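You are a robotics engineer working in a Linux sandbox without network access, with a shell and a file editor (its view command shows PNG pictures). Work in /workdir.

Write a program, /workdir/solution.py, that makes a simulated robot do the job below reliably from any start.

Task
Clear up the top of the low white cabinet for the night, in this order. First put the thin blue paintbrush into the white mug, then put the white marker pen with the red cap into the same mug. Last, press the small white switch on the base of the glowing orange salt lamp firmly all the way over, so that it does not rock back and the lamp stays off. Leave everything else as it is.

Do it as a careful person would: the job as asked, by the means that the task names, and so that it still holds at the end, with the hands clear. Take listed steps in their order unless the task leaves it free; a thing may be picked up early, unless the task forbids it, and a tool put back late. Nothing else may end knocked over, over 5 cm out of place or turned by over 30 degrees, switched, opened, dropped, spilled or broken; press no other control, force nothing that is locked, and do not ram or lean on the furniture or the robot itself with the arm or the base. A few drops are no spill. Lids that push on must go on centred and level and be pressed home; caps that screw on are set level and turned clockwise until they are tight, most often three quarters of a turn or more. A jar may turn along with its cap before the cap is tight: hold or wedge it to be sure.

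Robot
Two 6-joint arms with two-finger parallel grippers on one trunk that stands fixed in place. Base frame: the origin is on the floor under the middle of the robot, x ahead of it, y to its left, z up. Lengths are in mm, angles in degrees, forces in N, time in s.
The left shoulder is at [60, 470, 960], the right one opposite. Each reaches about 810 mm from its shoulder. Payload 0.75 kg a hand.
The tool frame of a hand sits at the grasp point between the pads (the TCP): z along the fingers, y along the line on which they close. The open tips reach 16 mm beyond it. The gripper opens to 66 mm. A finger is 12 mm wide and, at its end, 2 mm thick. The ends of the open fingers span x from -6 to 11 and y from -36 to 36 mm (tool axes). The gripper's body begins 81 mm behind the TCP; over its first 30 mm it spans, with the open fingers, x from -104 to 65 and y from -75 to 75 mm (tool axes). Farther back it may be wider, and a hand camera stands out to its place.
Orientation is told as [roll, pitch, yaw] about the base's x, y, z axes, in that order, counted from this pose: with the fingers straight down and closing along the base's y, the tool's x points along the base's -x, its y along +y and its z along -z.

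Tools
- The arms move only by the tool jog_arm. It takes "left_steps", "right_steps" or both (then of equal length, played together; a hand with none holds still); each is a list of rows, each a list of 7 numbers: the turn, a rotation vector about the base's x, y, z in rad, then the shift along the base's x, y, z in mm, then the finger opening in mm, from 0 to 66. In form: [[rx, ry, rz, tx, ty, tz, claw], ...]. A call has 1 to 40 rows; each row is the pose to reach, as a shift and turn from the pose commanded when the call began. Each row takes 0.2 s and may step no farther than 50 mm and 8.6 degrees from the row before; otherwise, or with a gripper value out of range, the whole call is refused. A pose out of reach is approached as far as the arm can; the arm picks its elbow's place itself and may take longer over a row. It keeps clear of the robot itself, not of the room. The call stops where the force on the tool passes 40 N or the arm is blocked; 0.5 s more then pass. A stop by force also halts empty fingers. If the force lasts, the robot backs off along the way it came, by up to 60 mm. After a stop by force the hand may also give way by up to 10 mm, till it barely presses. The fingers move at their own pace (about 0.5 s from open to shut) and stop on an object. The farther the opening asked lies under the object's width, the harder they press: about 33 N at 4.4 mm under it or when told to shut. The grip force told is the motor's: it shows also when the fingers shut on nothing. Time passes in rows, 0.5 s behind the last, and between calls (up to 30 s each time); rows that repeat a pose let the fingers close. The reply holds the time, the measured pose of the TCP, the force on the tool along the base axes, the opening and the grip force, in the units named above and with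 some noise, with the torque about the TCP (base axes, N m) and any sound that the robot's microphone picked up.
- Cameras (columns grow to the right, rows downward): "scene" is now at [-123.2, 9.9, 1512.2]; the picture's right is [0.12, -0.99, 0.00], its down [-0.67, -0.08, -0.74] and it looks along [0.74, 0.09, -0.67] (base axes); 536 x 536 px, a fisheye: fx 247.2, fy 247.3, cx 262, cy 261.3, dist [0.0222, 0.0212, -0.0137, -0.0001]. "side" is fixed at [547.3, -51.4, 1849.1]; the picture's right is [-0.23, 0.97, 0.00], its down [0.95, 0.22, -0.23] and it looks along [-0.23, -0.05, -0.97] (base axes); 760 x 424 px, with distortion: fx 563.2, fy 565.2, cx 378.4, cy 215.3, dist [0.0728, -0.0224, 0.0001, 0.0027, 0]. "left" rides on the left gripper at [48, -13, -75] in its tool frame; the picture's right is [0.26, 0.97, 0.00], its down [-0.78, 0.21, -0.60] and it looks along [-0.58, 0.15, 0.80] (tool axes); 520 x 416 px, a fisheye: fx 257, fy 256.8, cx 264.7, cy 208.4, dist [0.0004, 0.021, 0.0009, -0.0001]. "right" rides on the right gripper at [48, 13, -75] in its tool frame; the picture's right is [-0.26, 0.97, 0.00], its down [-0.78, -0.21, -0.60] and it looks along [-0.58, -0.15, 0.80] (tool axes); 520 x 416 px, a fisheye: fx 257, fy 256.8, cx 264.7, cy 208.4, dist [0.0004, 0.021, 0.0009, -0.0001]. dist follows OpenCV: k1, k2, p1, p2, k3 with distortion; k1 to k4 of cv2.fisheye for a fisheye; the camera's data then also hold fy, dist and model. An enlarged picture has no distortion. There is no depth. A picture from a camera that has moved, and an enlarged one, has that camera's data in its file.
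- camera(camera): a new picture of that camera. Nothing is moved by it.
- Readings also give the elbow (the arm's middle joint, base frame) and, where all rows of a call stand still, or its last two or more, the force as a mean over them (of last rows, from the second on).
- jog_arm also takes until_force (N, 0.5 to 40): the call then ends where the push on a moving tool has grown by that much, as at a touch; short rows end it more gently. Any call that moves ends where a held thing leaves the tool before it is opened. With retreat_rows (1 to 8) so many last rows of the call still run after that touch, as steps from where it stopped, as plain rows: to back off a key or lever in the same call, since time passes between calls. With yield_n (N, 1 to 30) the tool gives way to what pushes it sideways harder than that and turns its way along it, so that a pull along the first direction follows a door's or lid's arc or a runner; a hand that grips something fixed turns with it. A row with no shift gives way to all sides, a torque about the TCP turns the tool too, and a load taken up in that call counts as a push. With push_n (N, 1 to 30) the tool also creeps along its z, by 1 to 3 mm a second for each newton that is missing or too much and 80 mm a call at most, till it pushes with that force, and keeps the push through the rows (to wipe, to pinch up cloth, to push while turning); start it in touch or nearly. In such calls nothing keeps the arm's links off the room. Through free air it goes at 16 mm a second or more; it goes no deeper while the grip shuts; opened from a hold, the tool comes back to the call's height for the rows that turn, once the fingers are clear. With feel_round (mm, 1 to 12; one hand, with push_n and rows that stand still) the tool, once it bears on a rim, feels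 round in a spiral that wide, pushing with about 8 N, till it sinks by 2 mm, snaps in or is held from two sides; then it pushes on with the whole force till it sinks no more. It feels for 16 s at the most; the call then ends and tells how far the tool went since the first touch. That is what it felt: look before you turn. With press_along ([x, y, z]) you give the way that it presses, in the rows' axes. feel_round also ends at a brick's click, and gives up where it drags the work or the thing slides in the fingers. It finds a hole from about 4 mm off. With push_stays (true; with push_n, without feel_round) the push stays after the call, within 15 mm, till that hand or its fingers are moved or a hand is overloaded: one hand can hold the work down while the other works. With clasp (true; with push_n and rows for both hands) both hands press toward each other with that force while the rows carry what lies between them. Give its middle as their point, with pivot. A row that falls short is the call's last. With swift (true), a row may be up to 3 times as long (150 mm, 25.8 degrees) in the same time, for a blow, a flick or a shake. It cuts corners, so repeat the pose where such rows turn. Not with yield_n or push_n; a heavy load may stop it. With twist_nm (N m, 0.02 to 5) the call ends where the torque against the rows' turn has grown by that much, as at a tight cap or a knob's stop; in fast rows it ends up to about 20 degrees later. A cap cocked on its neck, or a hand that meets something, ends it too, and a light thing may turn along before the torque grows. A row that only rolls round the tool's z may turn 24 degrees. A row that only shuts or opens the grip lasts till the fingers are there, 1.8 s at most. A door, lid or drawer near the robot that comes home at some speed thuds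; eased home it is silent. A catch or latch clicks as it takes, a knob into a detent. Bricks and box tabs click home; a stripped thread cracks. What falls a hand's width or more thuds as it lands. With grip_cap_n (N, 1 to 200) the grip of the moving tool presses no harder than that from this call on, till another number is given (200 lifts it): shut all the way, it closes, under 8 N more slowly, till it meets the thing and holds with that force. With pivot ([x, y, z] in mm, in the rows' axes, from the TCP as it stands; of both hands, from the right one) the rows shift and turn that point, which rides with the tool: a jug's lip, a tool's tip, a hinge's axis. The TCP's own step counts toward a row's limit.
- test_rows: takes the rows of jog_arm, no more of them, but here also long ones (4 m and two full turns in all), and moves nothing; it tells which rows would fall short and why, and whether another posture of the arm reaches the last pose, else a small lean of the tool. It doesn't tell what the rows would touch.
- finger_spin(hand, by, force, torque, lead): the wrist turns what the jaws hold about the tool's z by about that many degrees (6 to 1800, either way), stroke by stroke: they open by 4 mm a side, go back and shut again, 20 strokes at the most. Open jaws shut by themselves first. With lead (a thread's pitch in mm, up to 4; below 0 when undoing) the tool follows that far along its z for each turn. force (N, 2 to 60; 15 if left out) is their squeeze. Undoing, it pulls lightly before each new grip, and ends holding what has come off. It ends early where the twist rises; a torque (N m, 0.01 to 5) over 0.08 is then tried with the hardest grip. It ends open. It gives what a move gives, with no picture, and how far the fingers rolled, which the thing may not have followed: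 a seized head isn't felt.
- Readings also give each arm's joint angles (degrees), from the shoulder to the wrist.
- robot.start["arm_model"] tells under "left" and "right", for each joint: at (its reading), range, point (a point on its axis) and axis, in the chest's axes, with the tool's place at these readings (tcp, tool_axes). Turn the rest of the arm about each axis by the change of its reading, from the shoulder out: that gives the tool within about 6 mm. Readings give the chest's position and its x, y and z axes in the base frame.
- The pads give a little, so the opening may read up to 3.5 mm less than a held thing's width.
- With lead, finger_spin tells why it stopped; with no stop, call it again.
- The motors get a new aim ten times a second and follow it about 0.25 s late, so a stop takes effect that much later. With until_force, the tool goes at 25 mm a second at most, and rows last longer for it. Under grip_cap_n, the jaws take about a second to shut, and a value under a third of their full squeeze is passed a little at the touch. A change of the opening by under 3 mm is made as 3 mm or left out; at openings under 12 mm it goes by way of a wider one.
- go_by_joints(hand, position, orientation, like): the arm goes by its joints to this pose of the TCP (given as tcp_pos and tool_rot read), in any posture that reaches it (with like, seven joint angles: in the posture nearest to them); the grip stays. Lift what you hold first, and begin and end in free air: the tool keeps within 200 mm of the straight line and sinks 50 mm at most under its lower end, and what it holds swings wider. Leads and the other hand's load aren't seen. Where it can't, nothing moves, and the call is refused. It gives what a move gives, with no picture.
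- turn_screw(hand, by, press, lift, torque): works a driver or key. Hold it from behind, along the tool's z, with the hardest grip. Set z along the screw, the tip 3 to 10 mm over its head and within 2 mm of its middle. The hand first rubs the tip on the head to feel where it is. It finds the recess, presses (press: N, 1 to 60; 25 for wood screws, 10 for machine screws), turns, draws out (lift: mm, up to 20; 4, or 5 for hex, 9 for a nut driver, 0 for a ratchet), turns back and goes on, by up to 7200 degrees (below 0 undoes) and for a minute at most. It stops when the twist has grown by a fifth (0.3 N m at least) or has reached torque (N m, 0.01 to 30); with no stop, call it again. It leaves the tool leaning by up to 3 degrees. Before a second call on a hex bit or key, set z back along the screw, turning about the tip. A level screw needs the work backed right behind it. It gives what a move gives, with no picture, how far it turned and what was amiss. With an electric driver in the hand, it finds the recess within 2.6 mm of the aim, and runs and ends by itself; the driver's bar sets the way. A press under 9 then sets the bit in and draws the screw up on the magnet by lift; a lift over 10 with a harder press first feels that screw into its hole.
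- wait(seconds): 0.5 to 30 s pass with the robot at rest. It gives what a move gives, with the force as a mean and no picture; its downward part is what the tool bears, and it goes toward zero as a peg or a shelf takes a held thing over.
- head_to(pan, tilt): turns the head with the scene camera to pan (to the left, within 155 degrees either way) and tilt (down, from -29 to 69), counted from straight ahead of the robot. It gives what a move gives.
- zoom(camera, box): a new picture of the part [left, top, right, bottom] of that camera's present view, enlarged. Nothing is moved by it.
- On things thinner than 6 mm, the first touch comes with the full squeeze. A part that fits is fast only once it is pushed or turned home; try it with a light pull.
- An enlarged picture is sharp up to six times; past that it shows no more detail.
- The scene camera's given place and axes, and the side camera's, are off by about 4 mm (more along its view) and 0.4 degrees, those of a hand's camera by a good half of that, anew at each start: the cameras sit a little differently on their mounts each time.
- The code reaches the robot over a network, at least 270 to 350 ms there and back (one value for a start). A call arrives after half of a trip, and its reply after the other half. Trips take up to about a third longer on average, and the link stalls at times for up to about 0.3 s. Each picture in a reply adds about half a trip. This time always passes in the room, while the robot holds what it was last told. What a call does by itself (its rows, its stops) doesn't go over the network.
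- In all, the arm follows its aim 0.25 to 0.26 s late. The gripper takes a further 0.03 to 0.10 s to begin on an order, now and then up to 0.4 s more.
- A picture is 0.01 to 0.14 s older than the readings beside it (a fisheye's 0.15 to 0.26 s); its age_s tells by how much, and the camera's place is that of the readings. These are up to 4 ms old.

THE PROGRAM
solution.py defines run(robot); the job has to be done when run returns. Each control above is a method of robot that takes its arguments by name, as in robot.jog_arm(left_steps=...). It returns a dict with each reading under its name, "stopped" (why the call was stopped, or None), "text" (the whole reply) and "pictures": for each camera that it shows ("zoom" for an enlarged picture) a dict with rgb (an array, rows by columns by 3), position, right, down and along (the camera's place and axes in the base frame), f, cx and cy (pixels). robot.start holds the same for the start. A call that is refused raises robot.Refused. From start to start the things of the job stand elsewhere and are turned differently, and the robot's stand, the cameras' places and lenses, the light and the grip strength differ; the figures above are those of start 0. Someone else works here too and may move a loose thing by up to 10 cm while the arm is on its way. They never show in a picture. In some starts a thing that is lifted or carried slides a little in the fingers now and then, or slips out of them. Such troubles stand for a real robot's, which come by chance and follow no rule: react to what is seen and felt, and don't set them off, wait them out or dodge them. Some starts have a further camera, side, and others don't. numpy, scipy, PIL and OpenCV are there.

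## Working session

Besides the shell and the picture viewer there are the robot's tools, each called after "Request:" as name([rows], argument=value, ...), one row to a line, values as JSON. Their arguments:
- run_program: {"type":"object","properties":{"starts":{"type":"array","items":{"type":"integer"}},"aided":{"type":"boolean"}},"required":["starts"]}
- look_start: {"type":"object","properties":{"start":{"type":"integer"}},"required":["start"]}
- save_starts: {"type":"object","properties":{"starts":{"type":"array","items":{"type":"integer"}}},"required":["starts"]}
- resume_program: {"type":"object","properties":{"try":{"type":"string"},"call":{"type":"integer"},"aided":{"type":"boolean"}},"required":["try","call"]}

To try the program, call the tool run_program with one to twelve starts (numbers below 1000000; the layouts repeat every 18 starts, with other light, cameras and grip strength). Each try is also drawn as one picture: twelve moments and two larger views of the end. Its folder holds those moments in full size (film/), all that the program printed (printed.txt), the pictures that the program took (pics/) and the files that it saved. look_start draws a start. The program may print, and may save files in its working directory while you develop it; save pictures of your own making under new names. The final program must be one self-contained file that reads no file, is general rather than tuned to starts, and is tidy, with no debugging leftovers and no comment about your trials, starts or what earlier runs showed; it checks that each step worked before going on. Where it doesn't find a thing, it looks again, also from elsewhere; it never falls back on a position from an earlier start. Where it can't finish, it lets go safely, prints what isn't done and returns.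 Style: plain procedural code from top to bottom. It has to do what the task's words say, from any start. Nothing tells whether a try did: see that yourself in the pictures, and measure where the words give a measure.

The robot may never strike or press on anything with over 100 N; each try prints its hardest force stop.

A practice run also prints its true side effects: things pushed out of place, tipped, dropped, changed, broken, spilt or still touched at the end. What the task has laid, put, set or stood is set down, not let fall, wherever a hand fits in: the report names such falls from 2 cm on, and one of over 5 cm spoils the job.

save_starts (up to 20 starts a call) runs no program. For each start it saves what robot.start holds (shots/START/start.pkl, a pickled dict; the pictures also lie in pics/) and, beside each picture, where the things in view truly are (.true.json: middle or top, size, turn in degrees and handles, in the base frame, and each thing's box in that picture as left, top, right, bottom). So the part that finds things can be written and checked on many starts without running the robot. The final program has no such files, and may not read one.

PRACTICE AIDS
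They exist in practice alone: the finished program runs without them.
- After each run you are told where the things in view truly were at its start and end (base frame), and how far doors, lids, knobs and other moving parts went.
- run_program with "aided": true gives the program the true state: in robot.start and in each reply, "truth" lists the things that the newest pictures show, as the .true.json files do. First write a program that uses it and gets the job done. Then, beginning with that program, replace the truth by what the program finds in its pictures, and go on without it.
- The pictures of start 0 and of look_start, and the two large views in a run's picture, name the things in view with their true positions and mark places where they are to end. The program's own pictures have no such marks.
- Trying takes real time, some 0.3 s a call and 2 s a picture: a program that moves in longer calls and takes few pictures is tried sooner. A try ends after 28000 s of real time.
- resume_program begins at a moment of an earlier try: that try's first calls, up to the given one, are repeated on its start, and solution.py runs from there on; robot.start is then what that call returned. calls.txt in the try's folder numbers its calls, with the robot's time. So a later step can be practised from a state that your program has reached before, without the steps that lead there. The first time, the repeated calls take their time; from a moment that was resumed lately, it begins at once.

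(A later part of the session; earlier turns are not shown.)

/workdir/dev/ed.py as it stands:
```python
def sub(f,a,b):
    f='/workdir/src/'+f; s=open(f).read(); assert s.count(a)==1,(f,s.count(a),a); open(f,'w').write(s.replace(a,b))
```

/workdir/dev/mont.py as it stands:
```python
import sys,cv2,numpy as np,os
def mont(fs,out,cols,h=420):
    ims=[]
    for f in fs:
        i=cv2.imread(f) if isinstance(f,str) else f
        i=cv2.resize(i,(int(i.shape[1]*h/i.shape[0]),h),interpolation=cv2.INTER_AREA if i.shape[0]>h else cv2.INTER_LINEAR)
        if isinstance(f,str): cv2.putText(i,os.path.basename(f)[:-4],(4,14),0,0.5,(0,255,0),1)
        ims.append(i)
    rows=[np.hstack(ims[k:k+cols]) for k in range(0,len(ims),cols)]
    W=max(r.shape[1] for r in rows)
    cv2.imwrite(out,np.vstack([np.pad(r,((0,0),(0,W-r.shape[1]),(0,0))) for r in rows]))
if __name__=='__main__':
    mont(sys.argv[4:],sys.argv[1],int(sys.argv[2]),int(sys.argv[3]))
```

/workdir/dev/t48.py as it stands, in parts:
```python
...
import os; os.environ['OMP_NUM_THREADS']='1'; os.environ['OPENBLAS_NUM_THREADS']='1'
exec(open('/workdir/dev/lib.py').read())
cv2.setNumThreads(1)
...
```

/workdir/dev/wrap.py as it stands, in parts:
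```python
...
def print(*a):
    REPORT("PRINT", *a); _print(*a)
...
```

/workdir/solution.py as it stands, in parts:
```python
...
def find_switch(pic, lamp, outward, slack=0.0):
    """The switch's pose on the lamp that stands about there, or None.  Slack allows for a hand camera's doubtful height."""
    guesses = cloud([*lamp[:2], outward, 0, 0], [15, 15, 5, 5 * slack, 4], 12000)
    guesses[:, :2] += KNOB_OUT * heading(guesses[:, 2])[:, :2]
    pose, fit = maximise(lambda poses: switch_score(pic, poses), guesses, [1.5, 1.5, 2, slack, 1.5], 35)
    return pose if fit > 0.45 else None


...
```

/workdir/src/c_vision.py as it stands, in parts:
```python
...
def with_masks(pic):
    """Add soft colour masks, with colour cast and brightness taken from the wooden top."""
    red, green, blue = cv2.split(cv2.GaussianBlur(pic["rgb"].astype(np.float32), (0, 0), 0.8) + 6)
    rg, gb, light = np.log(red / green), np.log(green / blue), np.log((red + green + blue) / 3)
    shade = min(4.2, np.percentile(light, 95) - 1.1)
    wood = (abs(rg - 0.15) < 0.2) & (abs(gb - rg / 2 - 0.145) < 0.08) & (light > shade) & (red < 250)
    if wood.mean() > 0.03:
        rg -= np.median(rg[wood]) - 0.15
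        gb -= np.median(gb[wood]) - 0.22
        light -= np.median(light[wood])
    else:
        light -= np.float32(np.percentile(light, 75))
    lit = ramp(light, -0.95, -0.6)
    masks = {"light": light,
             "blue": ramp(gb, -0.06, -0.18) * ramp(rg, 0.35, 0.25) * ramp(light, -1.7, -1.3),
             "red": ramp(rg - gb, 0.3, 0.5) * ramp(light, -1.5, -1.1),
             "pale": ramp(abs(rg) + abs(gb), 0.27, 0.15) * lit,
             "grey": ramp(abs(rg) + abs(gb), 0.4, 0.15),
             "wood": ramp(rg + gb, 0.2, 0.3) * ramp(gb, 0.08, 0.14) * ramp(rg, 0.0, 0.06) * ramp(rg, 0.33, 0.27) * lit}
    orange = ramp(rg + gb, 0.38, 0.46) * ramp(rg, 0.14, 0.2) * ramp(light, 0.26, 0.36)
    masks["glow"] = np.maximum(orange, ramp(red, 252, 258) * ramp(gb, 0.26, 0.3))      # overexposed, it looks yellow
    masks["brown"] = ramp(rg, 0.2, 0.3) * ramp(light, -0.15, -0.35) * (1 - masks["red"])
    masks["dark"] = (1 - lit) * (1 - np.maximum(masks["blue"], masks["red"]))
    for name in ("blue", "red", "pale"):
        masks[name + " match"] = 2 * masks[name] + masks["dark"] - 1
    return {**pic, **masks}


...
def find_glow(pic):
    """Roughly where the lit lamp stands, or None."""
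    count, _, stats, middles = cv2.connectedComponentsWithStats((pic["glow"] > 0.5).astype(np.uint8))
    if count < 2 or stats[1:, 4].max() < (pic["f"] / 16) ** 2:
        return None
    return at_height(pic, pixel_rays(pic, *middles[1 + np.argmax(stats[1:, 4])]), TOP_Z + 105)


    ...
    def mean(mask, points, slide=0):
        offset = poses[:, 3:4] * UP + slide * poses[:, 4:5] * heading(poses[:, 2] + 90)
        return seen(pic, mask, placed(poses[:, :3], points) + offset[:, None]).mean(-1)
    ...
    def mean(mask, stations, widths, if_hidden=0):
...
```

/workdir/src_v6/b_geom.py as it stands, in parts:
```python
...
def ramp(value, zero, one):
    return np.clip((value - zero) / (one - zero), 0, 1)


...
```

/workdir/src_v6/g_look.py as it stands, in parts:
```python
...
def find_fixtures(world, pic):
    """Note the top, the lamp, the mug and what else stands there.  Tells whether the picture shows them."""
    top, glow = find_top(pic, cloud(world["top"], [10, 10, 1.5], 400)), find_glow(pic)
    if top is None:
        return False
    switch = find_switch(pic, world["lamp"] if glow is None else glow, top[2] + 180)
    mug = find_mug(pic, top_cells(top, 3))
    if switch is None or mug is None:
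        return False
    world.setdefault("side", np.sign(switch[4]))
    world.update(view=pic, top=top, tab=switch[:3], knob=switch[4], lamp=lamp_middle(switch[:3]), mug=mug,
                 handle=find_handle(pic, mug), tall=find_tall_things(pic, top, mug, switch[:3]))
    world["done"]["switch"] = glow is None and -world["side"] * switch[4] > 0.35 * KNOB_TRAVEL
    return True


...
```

```bash
cd /workdir; python3 - <<'E'
import sys; sys.path.insert(0,'dev')
from ed import sub
sub('c_vision.py','''    masks["glow"] = np.maximum(orange, ramp(red, 252, 258) * ramp(gb, 0.26, 0.3))      # overexposed, it looks yellow
''','''    overexposed = ramp(red, 252, 258) * ramp(gb + 0.14 * ramp(green, 250, 256), 0.26, 0.3)
    masks["glow"] = np.maximum(orange, overexposed)
''')
E
time (for p in 0 1; do python3 dev/t48.py $p "[0,160,175,190,205]" 042 > /tmp/o$p.txt 2>&1 & done; wait); cat /tmp/o0.txt /tmp/o1.txt | sed -e 's/ | b.*||/ ||/'; grep -n '"glow"\|find_glow' src/*.py
```

```text
222  6 e  0 wide 5.8/0.0 zoom 5.6/0.0 top  7.0 mug  3.2 (1.00) tab  0.6 (0.95) tall 12 || end 0.0/0.0 mug 0.88 tab 0.93 knob 5.0 off b 0.61 m 0.53
222  6 e160 wide 5.8/0.1 zoom 5.5/0.1 top  7.0 mug  3.5 (1.00) tab  0.5 (0.95) tall 12 || end 0.1/0.0 mug 0.87 tab 0.94 knob 5.0 off b 0.62 m 0.54
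222  6 e175 wide 5.6/0.1 zoom 5.5/0.2 top  7.6 mug  1.9 (0.98) tab  0.5 (0.95) tall 13 || end 0.2/0.0 mug 0.82 tab 0.94 knob 5.0 off b 0.62 m 0.53
222  6 e190 wide 5.4/0.1 zoom 2.1/0.2 top  7.2 mug  2.2 (0.83) tab  0.5 (0.97) tall 14 || end 0.2/0.0 mug 0.76 tab 0.94 knob 5.0 off b 0.59 m 0.53
222  6 e205 wide 5.2/0.1 zoom 1.1/1.1  NO FIXTURES [('switch', array([251.5, 209.4, 166.4,   0. ,   0. ]), np.float64(0.34)), ('mug fit', np.float32(0.68))]
224  8 e  0 wide 4.8/0.0 zoom 4.7/0.0 top  2.7 mug  4.8 (1.00) tab  2.2 (0.95) tall 14 || end 0.0/0.0 mug 0.90 tab 0.93 knob 5.0 off b 0.67 m 0.51
224  8 e160 wide 4.7/0.0 zoom 4.6/0.1 top  1.7 mug  4.3 (1.00) tab  2.2 (0.95) tall 14 || end 0.1/0.0 mug 0.89 tab 0.94 knob 5.0 off b 0.67 m 0.51
224  8 e175 wide 4.5/0.0 zoom 4.6/0.1 top  1.7 mug  4.7 (1.00) tab  2.1 (0.95) tall 14 || end 0.1/0.0 mug 0.88 tab 0.94 knob 5.0 off b 0.66 m 0.52
224  8 e190 wide 4.4/0.0 zoom 4.5/0.1 top  2.3 mug  5.4 (0.99) tab  2.2 (0.96) tall 13 || end 0.1/0.0 mug 0.82 tab 0.94 knob 5.0 off b 0.66 m 0.50
224  8 e205 wide 4.3/0.1 zoom 0.6/0.4 top  1.8 mug  7.1 (0.85) tab  2.1 (0.96) tall 26 || end 1.8/1.3  NO FIXTURES [('switch', array([318.9, -72.5, 175.8,   0. ,   3.1]), np.float64(0.0)), ('mug fit', np.float32(0.76))]
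227 11 e  0 wide 4.8/0.0 zoom 4.7/0.0 top 11.1 mug  9.0 (1.00) tab  8.4 (0.92) tall 15 || end 0.0/0.0 mug 0.90 tab 0.95 knob 5.0 off b 0.33 m 0.55
227 11 e160 wide 4.8/0.0 zoom 4.6/0.1 top 11.0 mug  8.7 (1.00) tab  8.4 (0.92) tall 16 || end 0.1/0.0 mug 0.90 tab 0.96 knob 5.0 off b 0.25 m 0.55
227 11 e175 wide 4.6/0.0 zoom 4.6/0.1 top 11.5 mug  9.2 (1.00) tab  8.4 (0.92) tall 17 || end 0.1/0.0 mug 0.89 tab 0.96 knob 5.0 off b 0.28 m 0.54
227 11 e190 wide 4.4/0.0 zoom 4.6/0.1 top 11.1 mug  8.5 (0.97) tab  8.5 (0.93) tall 16 || end 0.1/0.0 mug 0.85 tab 0.96 knob 5.0 off b 0.26 m 0.55
227 11 e205 wide 4.4/0.1 zoom 4.4/0.2 top 11.1 mug 10.3 (0.84) tab  8.4 (0.94) tall 17 || end 0.2/0.2 mug 0.80 tab 0.96 knob 5.0 off b 0.29 m 0.54
229 13 e  0 wide 5.0/0.0 zoom 4.8/0.0 top  7.3 mug  3.8 (0.99) tab  3.6 (0.91) tall 15 || end 0.0/0.0 mug 0.88 tab 0.93 knob 4.7 off b 0.32 m 0.49
229 13 e160 wide 4.8/0.0 zoom 4.7/0.1 top  7.3 mug  3.7 (0.97) tab  3.7 (0.91) tall 15 || end 0.1/0.0 mug 0.88 tab 0.94 knob 4.7 off b 0.31 m 0.49
229 13 e175 wide 4.6/0.0 zoom 4.7/0.1 top  7.0 mug  3.3 (0.95) tab  3.7 (0.91) tall 15 || end 0.1/0.0 mug 0.88 tab 0.94 knob 4.6 off b 0.31 m 0.49
229 13 e190 wide 4.5/0.0 zoom 3.3/0.1 top  8.3 mug  3.3 (0.86) tab  3.7 (0.94) tall 15 || end 0.1/0.0 mug 0.81 tab 0.94 knob 4.8 off b 0.32 m 0.47
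229 13 e205 wide 4.3/0.1 zoom 0.1/0.1 top  7.7 mug  4.5 (0.69) tab  3.8 (0.95) tall 25 || end 0.4/0.2 mug 0.70 tab 0.94 knob 4.8 off b 0.32 m 0.49
231 15 e  0 wide 5.2/0.0 zoom 5.0/0.0 top  1.3 mug  6.1 (1.00) tab  6.4 (0.97) tall 14 || end 0.0/0.0 mug 0.83 tab 0.96 knob 5.0 off b 0.63 m 0.39
231 15 e160 wide 5.0/0.0 zoom 4.9/0.1 top 11.6 mug  6.1 (1.00) tab  6.3 (0.97) tall 13 || end 0.1/0.0 mug 0.82 tab 0.97 knob 5.0 off b 0.63 m 0.39
231 15 e175 wide 4.8/0.0 zoom 4.9/0.1 top  1.4 mug  6.6 (1.00) tab  6.2 (0.97) tall 13 || end 0.1/0.0 mug 0.80 tab 0.97 knob 5.0 off b 0.63 m 0.37
231 15 e190 wide 4.7/0.0 zoom 4.8/0.2 top  0.6 mug  6.7 (0.91) tab  6.3 (0.97) tall 13 || end 0.2/0.0 mug 0.71 tab 0.97 knob 4.9 off b 0.63 m 0.37
231 15 e205 wide 4.5/0.1 zoom 0.9/0.4 top  0.7 mug  7.7 (0.72) tab  6.3 (0.98) tall 23 || end 3.3/1.8  NO FIXTURES [('switch', array([333.6, -44. , 176.6,   0. ,   3.8]), np.float64(0.18)), ('mug fit', np.float32(0.64))]
233 17 e  0 wide 5.6/0.0 zoom 5.4/0.0 top 11.4 mug  4.0 (1.00) tab  4.7 (0.96) tall 14 || end 0.0/0.0 mug 0.90 tab 0.96 knob 5.0 off b 0.29 m 0.42
233 17 e160 wide 5.5/0.0 zoom 5.3/0.1 top 11.6 mug  4.0 (1.00) tab  4.6 (0.96) tall 13 || end 0.1/0.0 mug 0.90 tab 0.96 knob 5.0 off b 0.28 m 0.42
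233 17 e175 wide 5.4/0.0 zoom 5.3/0.2 top 11.2 mug  2.9 (0.98) tab  4.7 (0.96) tall 14 || end 0.2/0.0 mug 0.87 tab 0.96 knob 5.0 off b 0.28 m 0.42
233 17 e190 wide 5.2/0.0 zoom 5.1/0.2 top 11.4 mug  3.0 (0.81) tab  4.7 (0.98) tall 14 || end 0.2/0.0 mug 0.79 tab 0.96 knob 5.0 off b 0.30 m 0.43
233 17 e205 wide 5.2/0.1 zoom 0.5/0.5 top  3.8 mug  3.2 (0.62) tab  4.7 (0.98) tall 22 || end 1.6/0.9  NO FIXTURES [('switch', array([301. ,  13.2, 184. ,   0. ,   4.8]), np.float64(0.36)), ('mug fit', np.float32(0.66))]
223  7 e  0 wide 5.5/0.0 zoom 5.2/0.0 top  2.0 mug  1.2 (1.00) tab  1.7 (0.94) tall 14 || end 0.0/0.0 mug 0.87 tab 0.95 knob 5.0 off b 0.71 m 0.57
223  7 e160 wide 5.2/0.0 zoom 5.0/0.1 top  1.8 mug  2.3 (1.00) tab  1.7 (0.94) tall 14 || end 0.1/0.0 mug 0.86 tab 0.95 knob 5.0 off b 0.71 m 0.56
223  7 e175 wide 5.0/0.0 zoom 5.1/0.2 top  1.6 mug  1.7 (0.99) tab  1.6 (0.95) tall 14 || end 0.2/0.0 mug 0.83 tab 0.95 knob 5.0 off b 0.71 m 0.55
223  7 e190 wide 4.9/0.0 zoom 0.2/0.0 top  2.3 mug  2.5 (0.95) tab  1.7 (0.97) tall 19 || end 0.2/0.0 mug 0.77 tab 0.95 knob 4.9 off b 0.71 m 0.56
223  7 e205 wide 4.7/0.1 zoom 0.2/0.0 top  1.8 mug  3.7 (0.82) tab  1.7 (0.97) tall 22 || end 0.2/0.2 mug 0.72 tab 0.95 knob 5.0 off b 0.71 m 0.57
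228 12 e  0 wide 5.7/0.0 zoom 5.5/0.0 top  7.0 mug  7.8 (1.00) tab  6.4 (0.92) tall 14 || end 0.0/0.0 mug 0.89 tab 0.92 knob 5.0 off b 0.68 m 0.53
228 12 e160 wide 5.6/0.0 zoom 5.4/0.2 top  7.1 mug  7.7 (1.00) tab  6.7 (0.93) tall 14 || end 0.1/0.0 mug 0.88 tab 0.93 knob 5.0 off b 0.69 m 0.54
228 12 e175 wide 5.4/0.0 zoom 5.4/0.2 top  7.3 mug  8.6 (0.97) tab  6.3 (0.93) tall 14 || end 0.2/0.0 mug 0.82 tab 0.94 knob 4.9 off b 0.69 m 0.49
228 12 e190 wide 5.3/0.1 zoom 5.3/0.2 top  6.8 mug 10.0 (0.82) tab  6.4 (0.94) tall 14 || end 0.2/0.0 mug 0.74 tab 0.94 knob 4.9 off b 0.69 m 0.46
228 12 e205 wide 5.1/0.1 zoom 0.7/0.5 top  6.9 mug 10.7 (0.66) tab  6.4 (0.95) tall 20 || end 1.3/1.2  NO FIXTURES [('switch', array([250.2,  86.6, 168.4,   0. ,   3. ]), np.float64(0.18)), ('mug fit', np.float32(0.69))]
230 14 e  0 wide 5.3/0.0 zoom 5.1/0.0 top  5.9 mug  9.8 (0.98) tab  5.6 (0.92) tall 15 || end 0.0/0.0 mug 0.91 tab 0.92 knob 5.0 off b 0.53 m 0.58
230 14 e160 wide 4.9/0.0 zoom 5.0/0.1 top  5.5 mug 10.2 (0.98) tab  5.6 (0.93) tall 15 || end 0.1/0.0 mug 0.91 tab 0.92 knob 5.0 off b 0.50 m 0.58
230 14 e175 wide 4.7/0.0 zoom 5.1/0.2 top  5.4 mug 10.6 (0.96) tab  5.6 (0.94) tall 15 || end 0.2/0.0 mug 0.88 tab 0.93 knob 5.0 off b 0.54 m 0.57
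230 14 e190 wide 4.6/0.1 zoom 0.2/0.0 top  6.2 mug 11.5 (0.86) tab  5.6 (0.95) tall 22 || end 0.2/0.0 mug 0.82 tab 0.93 knob 5.0 off b 0.55 m 0.58
230 14 e205 wide 4.6/0.1 zoom 0.3/0.3 top  5.8 mug 12.2 (0.68) tab  5.7 (0.96) tall 22 || end 0.6/0.5 mug 0.78 tab 0.93 knob 5.0 off b 0.47 m 0.58
232 16 e  0 wide 5.0/0.0 zoom 4.7/0.0 top 10.6 mug  3.9 (1.00) tab  6.7 (0.92) tall 14 || end 0.0/0.0 mug 0.88 tab 0.94 knob 4.8 off b 0.69 m 0.62
232 16 e160 wide 4.9/0.0 zoom 4.6/0.1 top 10.2 mug  5.9 (1.00) tab  6.7 (0.92) tall 13 || end 0.1/0.0 mug 0.88 tab 0.95 knob 4.9 off b 0.69 m 0.62
232 16 e175 wide 4.8/0.0 zoom 4.6/0.1 top  9.5 mug  4.5 (1.00) tab  6.7 (0.92) tall 13 || end 0.1/0.0 mug 0.88 tab 0.96 knob 4.8 off b 0.69 m 0.62
232 16 e190 wide 4.6/0.0 zoom 4.6/0.1 top 10.2 mug  3.9 (1.00) tab  6.7 (0.93) tall 13 || end 0.1/0.0 mug 0.84 tab 0.96 knob 4.9 off b 0.69 m 0.61
232 16 e205 wide 4.6/0.1 zoom 0.2/0.1 top  9.6 mug  3.4 (0.89) tab  6.7 (0.95) tall 22 || end 0.2/0.2 mug 0.77 tab 0.96 knob 4.9 off b 0.70 m 0.60
238  4 e  0 wide 5.1/0.0 zoom 5.0/0.0 top 24.0 mug 18.5 (0.95) tab 15.9 (0.95) tall 14 || end 0.0/0.0 mug 0.75 tab 0.97 knob 4.9 off b 0.74 m 0.59
238  4 e160 wide 5.0/0.0 zoom 4.9/0.1 top 24.1 mug 18.2 (0.95) tab 15.8 (0.95) tall 14 || end 0.1/0.0 mug 0.72 tab 0.98 knob 5.0 off b 0.74 m 0.60
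238  4 e175 wide 4.7/0.0 zoom 4.9/0.1 top 23.6 mug 18.1 (0.92) tab 15.8 (0.95) tall 14 || end 0.1/0.0 mug 0.66 tab 0.98 knob 4.9 off b 0.74 m 0.60
238  4 e190 wide 4.6/0.1 zoom 0.2/0.0 top 24.1 mug 17.9 (0.82) tab 15.9 (0.96) tall 20 || end 0.2/0.0 mug 0.60 tab 0.98 knob 4.9 off b 0.74 m 0.60
238  4 e205 wide 4.5/0.1 zoom 0.3/0.3 top 23.8 mug 17.2 (0.69) tab 16.1 (0.97) tall 22 || end 0.6/0.6 mug 0.57 tab 0.98 knob 4.7 off b 0.74 m 0.59
src/c_vision.py:62:    masks["glow"] = np.maximum(orange, overexposed)
src/c_vision.py:94:def find_glow(pic):
src/c_vision.py:96:    count, _, stats, middles = cv2.connectedComponentsWithStats((pic["glow"] > 0.5).astype(np.uint8))
src/c_vision.py:195:    hidden = np.clip(1 - pic["wood"] - pic["dark"] - pic["glow"] - pic["brown"], 0, 1)
src/g_look.py:37:        lamp = find_glow(world["wide"])
src/g_look.py:48:    top, glow = find_top(pic, cloud(world["top"], [10, 10, 1.5], 400)), find_glow(pic)
real	1m29.244s
user	2m43.353s
sys	0m0.931s
```

```bash
cd /workdir; cat > dev/t49.py <<'E'
"""white balance, old and new shade threshold"""
exec(open('/workdir/dev/lib.py').read())
np.set_printoptions(precision=3)
D={}
for f in sorted(sum([glob.glob('/workdir/runs/%s*/pics/*.png'%p) for p in sys.argv[1:]],[])):
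    cam=f[:-4].split('_')[-1]
    if cam=='side' or '/000_' in f: continue
    rgb=cv2.imread(f)[...,::-1]
    red,green,blue=cv2.split(cv2.GaussianBlur(rgb.astype(np.float32),(0,0),0.8)+6)
    rg,gb,light=np.log(red/green),np.log(green/blue),np.log((red+green+blue)/3); o=[]
    sh=min(4.2,np.percentile(light,95)-1.1)
    for s in (4.2,sh):
        wood=(abs(rg-0.15)<0.2)&(abs(gb-rg/2-0.145)<0.08)&(light>s)&(red<250)
        o.append([np.median(x[wood]) for x in (rg,gb,light)] if wood.mean()>.03 else [.15,.22,np.percentile(light,75)])
    D.setdefault(cam,[]).append((*abs(np.subtract(*o)),sh,f))
for cam,v in D.items():
    a=np.array([x[:4] for x in v]); print(cam,len(a),'\n',np.percentile(a,[0,50,95,100],axis=0),v[np.argmax(a[:,2])])
E
python3 dev/t49.py 041 042
```

```text
scene 194 
 [[0.    0.    0.    4.027]
 [0.    0.    0.    4.2  ]
 [0.    0.    0.    4.2  ]
 [0.015 0.013 0.178 4.2  ]] (np.float32(0.012613863), np.float32(0.0107892305), np.float32(0.17833328), np.float32(4.0278068), '/workdir/runs/041_start220/pics/229_scene.png')
zoom 555 
 [[0.    0.    0.    3.588]
 [0.    0.    0.002 3.948]
 [0.001 0.001 0.015 4.198]
 [0.003 0.004 0.048 4.2  ]] (np.float32(0.0012180954), np.float32(0.0036356747), np.float32(0.04779005), np.float32(3.6001854), '/workdir/runs/041_start220/pics/223_zoom.png')
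left 84 
 [[0.    0.    0.    3.858]
 [0.    0.    0.    4.173]
 [0.    0.    0.012 4.2  ]
 [0.    0.001 0.024 4.2  ]] (np.float32(0.0001808703), np.float32(0.00024823844), np.float32(0.024202347), np.float32(3.953382), '/workdir/runs/041_start243/pics/032_left.png')
right 118 
 [[0.    0.    0.    3.866]
 [0.    0.    0.    4.14 ]
 [0.001 0.    0.014 4.2  ]
 [0.001 0.001 0.025 4.2  ]] (np.float32(0.00092458725), np.float32(3.3035874e-05), np.float32(0.025301933), np.float32(3.984263), '/workdir/runs/042_start231/pics/127_right.png')
```

```bash
cd /workdir; python3 - <<'E'
import sys; sys.path.insert(0,'dev')
from ed import sub
sub('c_vision.py','(pic["f"] / 16) ** 2','(pic["f"] / 11) ** 2')
E
(for p in 0 1; do python3 dev/t48.py $p "[62,185,205]" 041 > /tmp/o$p.txt 2>&1 & done; wait); cat /tmp/o0.txt /tmp/o1.txt | sed -e 's/ top .*||/ ||/' | cut -c1-170
(for p in 0 1; do python3 dev/t40.py $p "[0,-0.11,0.11]" 035 040 042_start2[23][0-57-9] > /tmp/c$p.txt 2>&1 & done; wait); cat /tmp/c0.txt /tmp/c1.txt | wc -l; grep -h "NO\|INMUG\|Error" /tmp/c?.txt; cat /tmp/c?.txt | sed -e 's/.*wide \([0-9.]*\)\/\([0-9.]*\) zoom \([0-9.]*\).*/\1 \2 \3/' | sort -n | head -4
```

```text
216  0 e 62 wide 5.5/0.0 zoom 5.3/0.0 || end 0.0/0.0 mug 0.84 tab 0.95 knob 5.0 off b 0.45 m 0.57
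216  0 e185 wide 5.1/0.0 zoom 5.2/0.2 || end 0.2/0.0 mug 0.73 tab 0.97 knob 5.0 off b 0.48 m 0.54
216  0 e205 wide 5.0/0.1 zoom 0.9/0.5 || end 1.6/0.9 mug 0.64 tab 0.97 knob 5.0 off b 0.49 m 0.57
218  2 e 62 wide 4.9/0.0 zoom 4.7/0.0 || end 0.0/0.0 mug 0.93 tab 0.95 knob 5.0 off b 0.63 m 0.44
218  2 e185 wide 4.5/0.0 zoom 4.7/0.1 || end 0.1/0.0 mug 0.89 tab 0.99 knob 5.0 off b 0.64 m 0.47
218  2 e205 wide 4.4/0.0 zoom 4.6/0.2 || end 0.2/0.0 mug 0.80 tab 0.99 knob 5.0 off b 0.64 m 0.48
220  4 e 62 wide 5.1/0.0 zoom 5.0/0.0 || end 0.0/0.0 mug 0.84 tab 0.94 knob 5.0 off b 0.71 m 0.57
220  4 e185 wide 4.6/0.0 zoom 4.9/0.2 || end 0.2/0.0 mug 0.77 tab 0.97 knob 5.0 off b 0.71 m 0.57
220  4 e205 wide 4.4/0.1 zoom 0.2/0.1 || end 0.2/0.1 mug 0.69 tab 0.97 knob 5.0 off b 0.74 m 0.57
225  9 e 62 wide 5.4/0.0 zoom 5.1/0.0 || end 0.0/0.0 mug 0.87 tab 0.82 knob 5.0 off b 0.44 m 0.44
225  9 e185 wide 5.1/0.1 zoom 5.0/0.2 || end 0.2/0.1 mug 0.70 tab 0.84 knob 5.0 off b 0.47 m 0.44
225  9 e205 wide 4.9/0.1 zoom 6.5/0.7  NO FIXTURES [('switch', array([305. , -31.6, 264.2,   0. ,  -1.2]), np.float64(0.12)), ('mug fit', np.float32(0.51))]
236  2 e 62 wide 4.9/0.0 zoom 4.7/0.0 || end 0.0/0.0 mug 0.82 tab 0.93 knob 5.0 off b 0.67 m 0.41
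236  2 e185 wide 4.4/0.0 zoom 4.6/0.1 || end 0.1/0.0 mug 0.77 tab 0.96 knob 5.0 off b 0.68 m 0.41
236  2 e205 wide 4.2/0.0 zoom 0.2/0.0 || end 0.2/0.0 mug 0.67 tab 0.96 knob 5.0 off b 0.68 m 0.42
238  4 e 62 wide 5.1/0.0 zoom 5.0/0.0 || end 5.3/0.0 mug 0.66 tab 0.94 knob -5.0 STILL ON b 0.68 m 0.56
238  4 e185 wide 4.6/0.0 zoom 4.8/0.2 || end 5.0/0.2 mug 0.63 tab 0.96 knob -4.8 STILL ON b 0.73 m 0.57
238  4 e205 wide 4.5/0.1 zoom 0.4/0.3 || end 0.3/0.3 mug 0.62 tab 0.97 knob -4.9 STILL ON b 0.73 m 0.57
217  1 e 62 wide 4.9/0.0 zoom 4.7/0.0 || end 0.0/0.0 mug 0.83 tab 0.92 knob 5.0 off b 0.71 m 0.43
217  1 e185 wide 4.6/0.0 zoom 4.7/0.1 || end 0.1/0.0 mug 0.78 tab 0.96 knob 5.0 off b 0.70 m 0.46
217  1 e205 wide 4.6/0.0 zoom 4.6/0.2 || end 0.2/0.0 mug 0.66 tab 0.96 knob 5.0 off b 0.71 m 0.48
219  3 e 62 wide 5.7/0.0 zoom 5.6/0.0 || end 0.0/0.0 mug 0.86 tab 0.90 knob 5.0 off b 0.71 m 0.57
219  3 e185 wide 5.4/0.1 zoom 2.6/0.2 || end 0.2/0.0 mug 0.78 tab 0.94 knob 5.0 off b 0.74 m 0.57
219  3 e205 wide 5.1/0.1 zoom 2.4/0.5  NO FIXTURES [('switch', array([224.3, -90.4, 176.7,   0. ,   1.7]), np.float64(0.17)), ('mug fit', np.float32(0.66))]
221  5 e 62 wide 4.8/0.0 zoom 4.7/0.0 || end 0.0/0.0 mug 0.87 tab 0.94 knob 4.9 off b 0.44 m 0.55
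221  5 e185 wide 4.4/0.0 zoom 4.7/0.1 || end 0.1/0.0 mug 0.85 tab 0.97 knob 4.9 off b 0.45 m 0.54
221  5 e205 wide 4.3/0.0 zoom 0.2/0.0 || end 0.2/0.0 mug 0.75 tab 0.97 knob 4.9 off b 0.46 m 0.53
235  1 e 62 wide 4.9/0.0 zoom 4.8/0.0 || end 0.0/0.0 mug 0.84 tab 0.97 knob 4.9 off b 0.71 m 0.45
235  1 e185 wide 4.5/0.0 zoom 4.7/0.1 || end 0.1/0.0 mug 0.80 tab 0.99 knob 5.0 off b 0.71 m 0.45
235  1 e205 wide 4.3/0.0 zoom 4.6/0.2 || end 0.2/0.0 mug 0.73 tab 0.99 knob 4.9 off b 0.71 m 0.48
237  3 e 62 wide 5.6/0.0 zoom 5.5/0.0 || end 0.0/0.0 mug 0.81 tab 0.91 knob 4.9 off b 0.66 m 0.56
237  3 e185 wide 5.5/0.1 zoom 5.4/0.2 || end 0.2/0.1 mug 0.70 tab 0.95 knob 4.9 off b 0.67 m 0.55
237  3 e205 wide 5.5/0.1 zoom 6.4/1.0  NO FIXTURES [('switch', array([229.7, -43.1, 173.4,   0. ,  -3.4]), np.float64(0.17)), ('mug fit', np.float32(0.63))]
243  9 e 62 wide 5.4/0.0 zoom 5.1/0.0 || end 0.0/0.0 mug 0.89 tab 0.79 knob 5.0 off b 0.50 m 0.43
243  9 e185 wide 4.9/0.1 zoom 3.2/0.2 || end 0.2/0.0 mug 0.74 tab 0.83 knob 5.0 off b 0.53 m 0.44
243  9 e205 wide 4.6/0.1 zoom 4.5/0.3  NO FIXTURES [('switch', array([296.8, -30.8, 230.3,   0. ,  -0.6]), np.float64(0.07)), ('mug fit', np.float32(0.53))]
105
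164  2 c-0.11 wide 0.0/0.0  NO TOP
4.8 0.0 4.6
4.8 0.0 4.6
4.8 0.0 4.6
4.8 0.0 4.6
```

```bash
cd /workdir; python3 - <<'E'
import sys; sys.path.insert(0,'dev')
from ed import sub
sub('g_look.py','''    switch = find_switch(pic, world["lamp"] if glow is None else glow, top[2] + 180)
''','''    switch = None if glow is None else find_switch(pic, glow, top[2] + 180)
    if switch is None:
        switch = find_switch(pic, world["lamp"], top[2] + 180)
''')
E
python3 dev/build.py final; python3 dev/lint.py; cp solution.py final_v7.py; rm -rf src_v7; cp -r src src_v7; diff final_v6.py final_v7.py
```

```text
1290 lines
undefined set()
'left' 'ij' 'down' 'along' 'dist' 'pale match' 'xyz' 'stopped' 'force' 'zoom' 'pan' 
longest [124, 124, 124, 124, 124, 124, 124, 123, 122, 122, 122, 121, 121, 121, 121, 121, 120, 120, 120, 120, 120, 119, 119, 118, 117, 117, 117, 117, 117, 117]
173c173,174
<     wood = (abs(rg - 0.15) < 0.2) & (abs(gb - rg / 2 - 0.145) < 0.08) & (light > 4.2) & (red < 250)
---
>     shade = min(4.2, np.percentile(light, 95) - 1.1)
>     wood = (abs(rg - 0.15) < 0.2) & (abs(gb - rg / 2 - 0.145) < 0.08) & (light > shade) & (red < 250)
186,187c187,190
<              "wood": ramp(rg + gb, 0.2, 0.3) * ramp(gb, 0.08, 0.14) * ramp(rg, 0.0, 0.06) * ramp(rg, 0.33, 0.27) * lit,
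<              "glow": ramp(rg + gb, 0.38, 0.46) * ramp(rg, 0.14, 0.2) * ramp(light, 0.26, 0.36)}
---
>              "wood": ramp(rg + gb, 0.2, 0.3) * ramp(gb, 0.08, 0.14) * ramp(rg, 0.0, 0.06) * ramp(rg, 0.33, 0.27) * lit}
>     orange = ramp(rg + gb, 0.38, 0.46) * ramp(rg, 0.14, 0.2) * ramp(light, 0.26, 0.36)
>     overexposed = ramp(red, 252, 258) * ramp(gb + 0.14 * ramp(green, 250, 256), 0.26, 0.3)
>     masks["glow"] = np.maximum(orange, overexposed)
222c225
<     if count < 2 or stats[1:, 4].max() < (pic["f"] / 16) ** 2:
---
>     if count < 2 or stats[1:, 4].max() < (pic["f"] / 11) ** 2:
986c989,991
<     switch = find_switch(pic, world["lamp"] if glow is None else glow, top[2] + 180)
---
>     switch = None if glow is None else find_switch(pic, glow, top[2] + 180)
>     if switch is None:
>         switch = find_switch(pic, world["lamp"], top[2] + 180)
```

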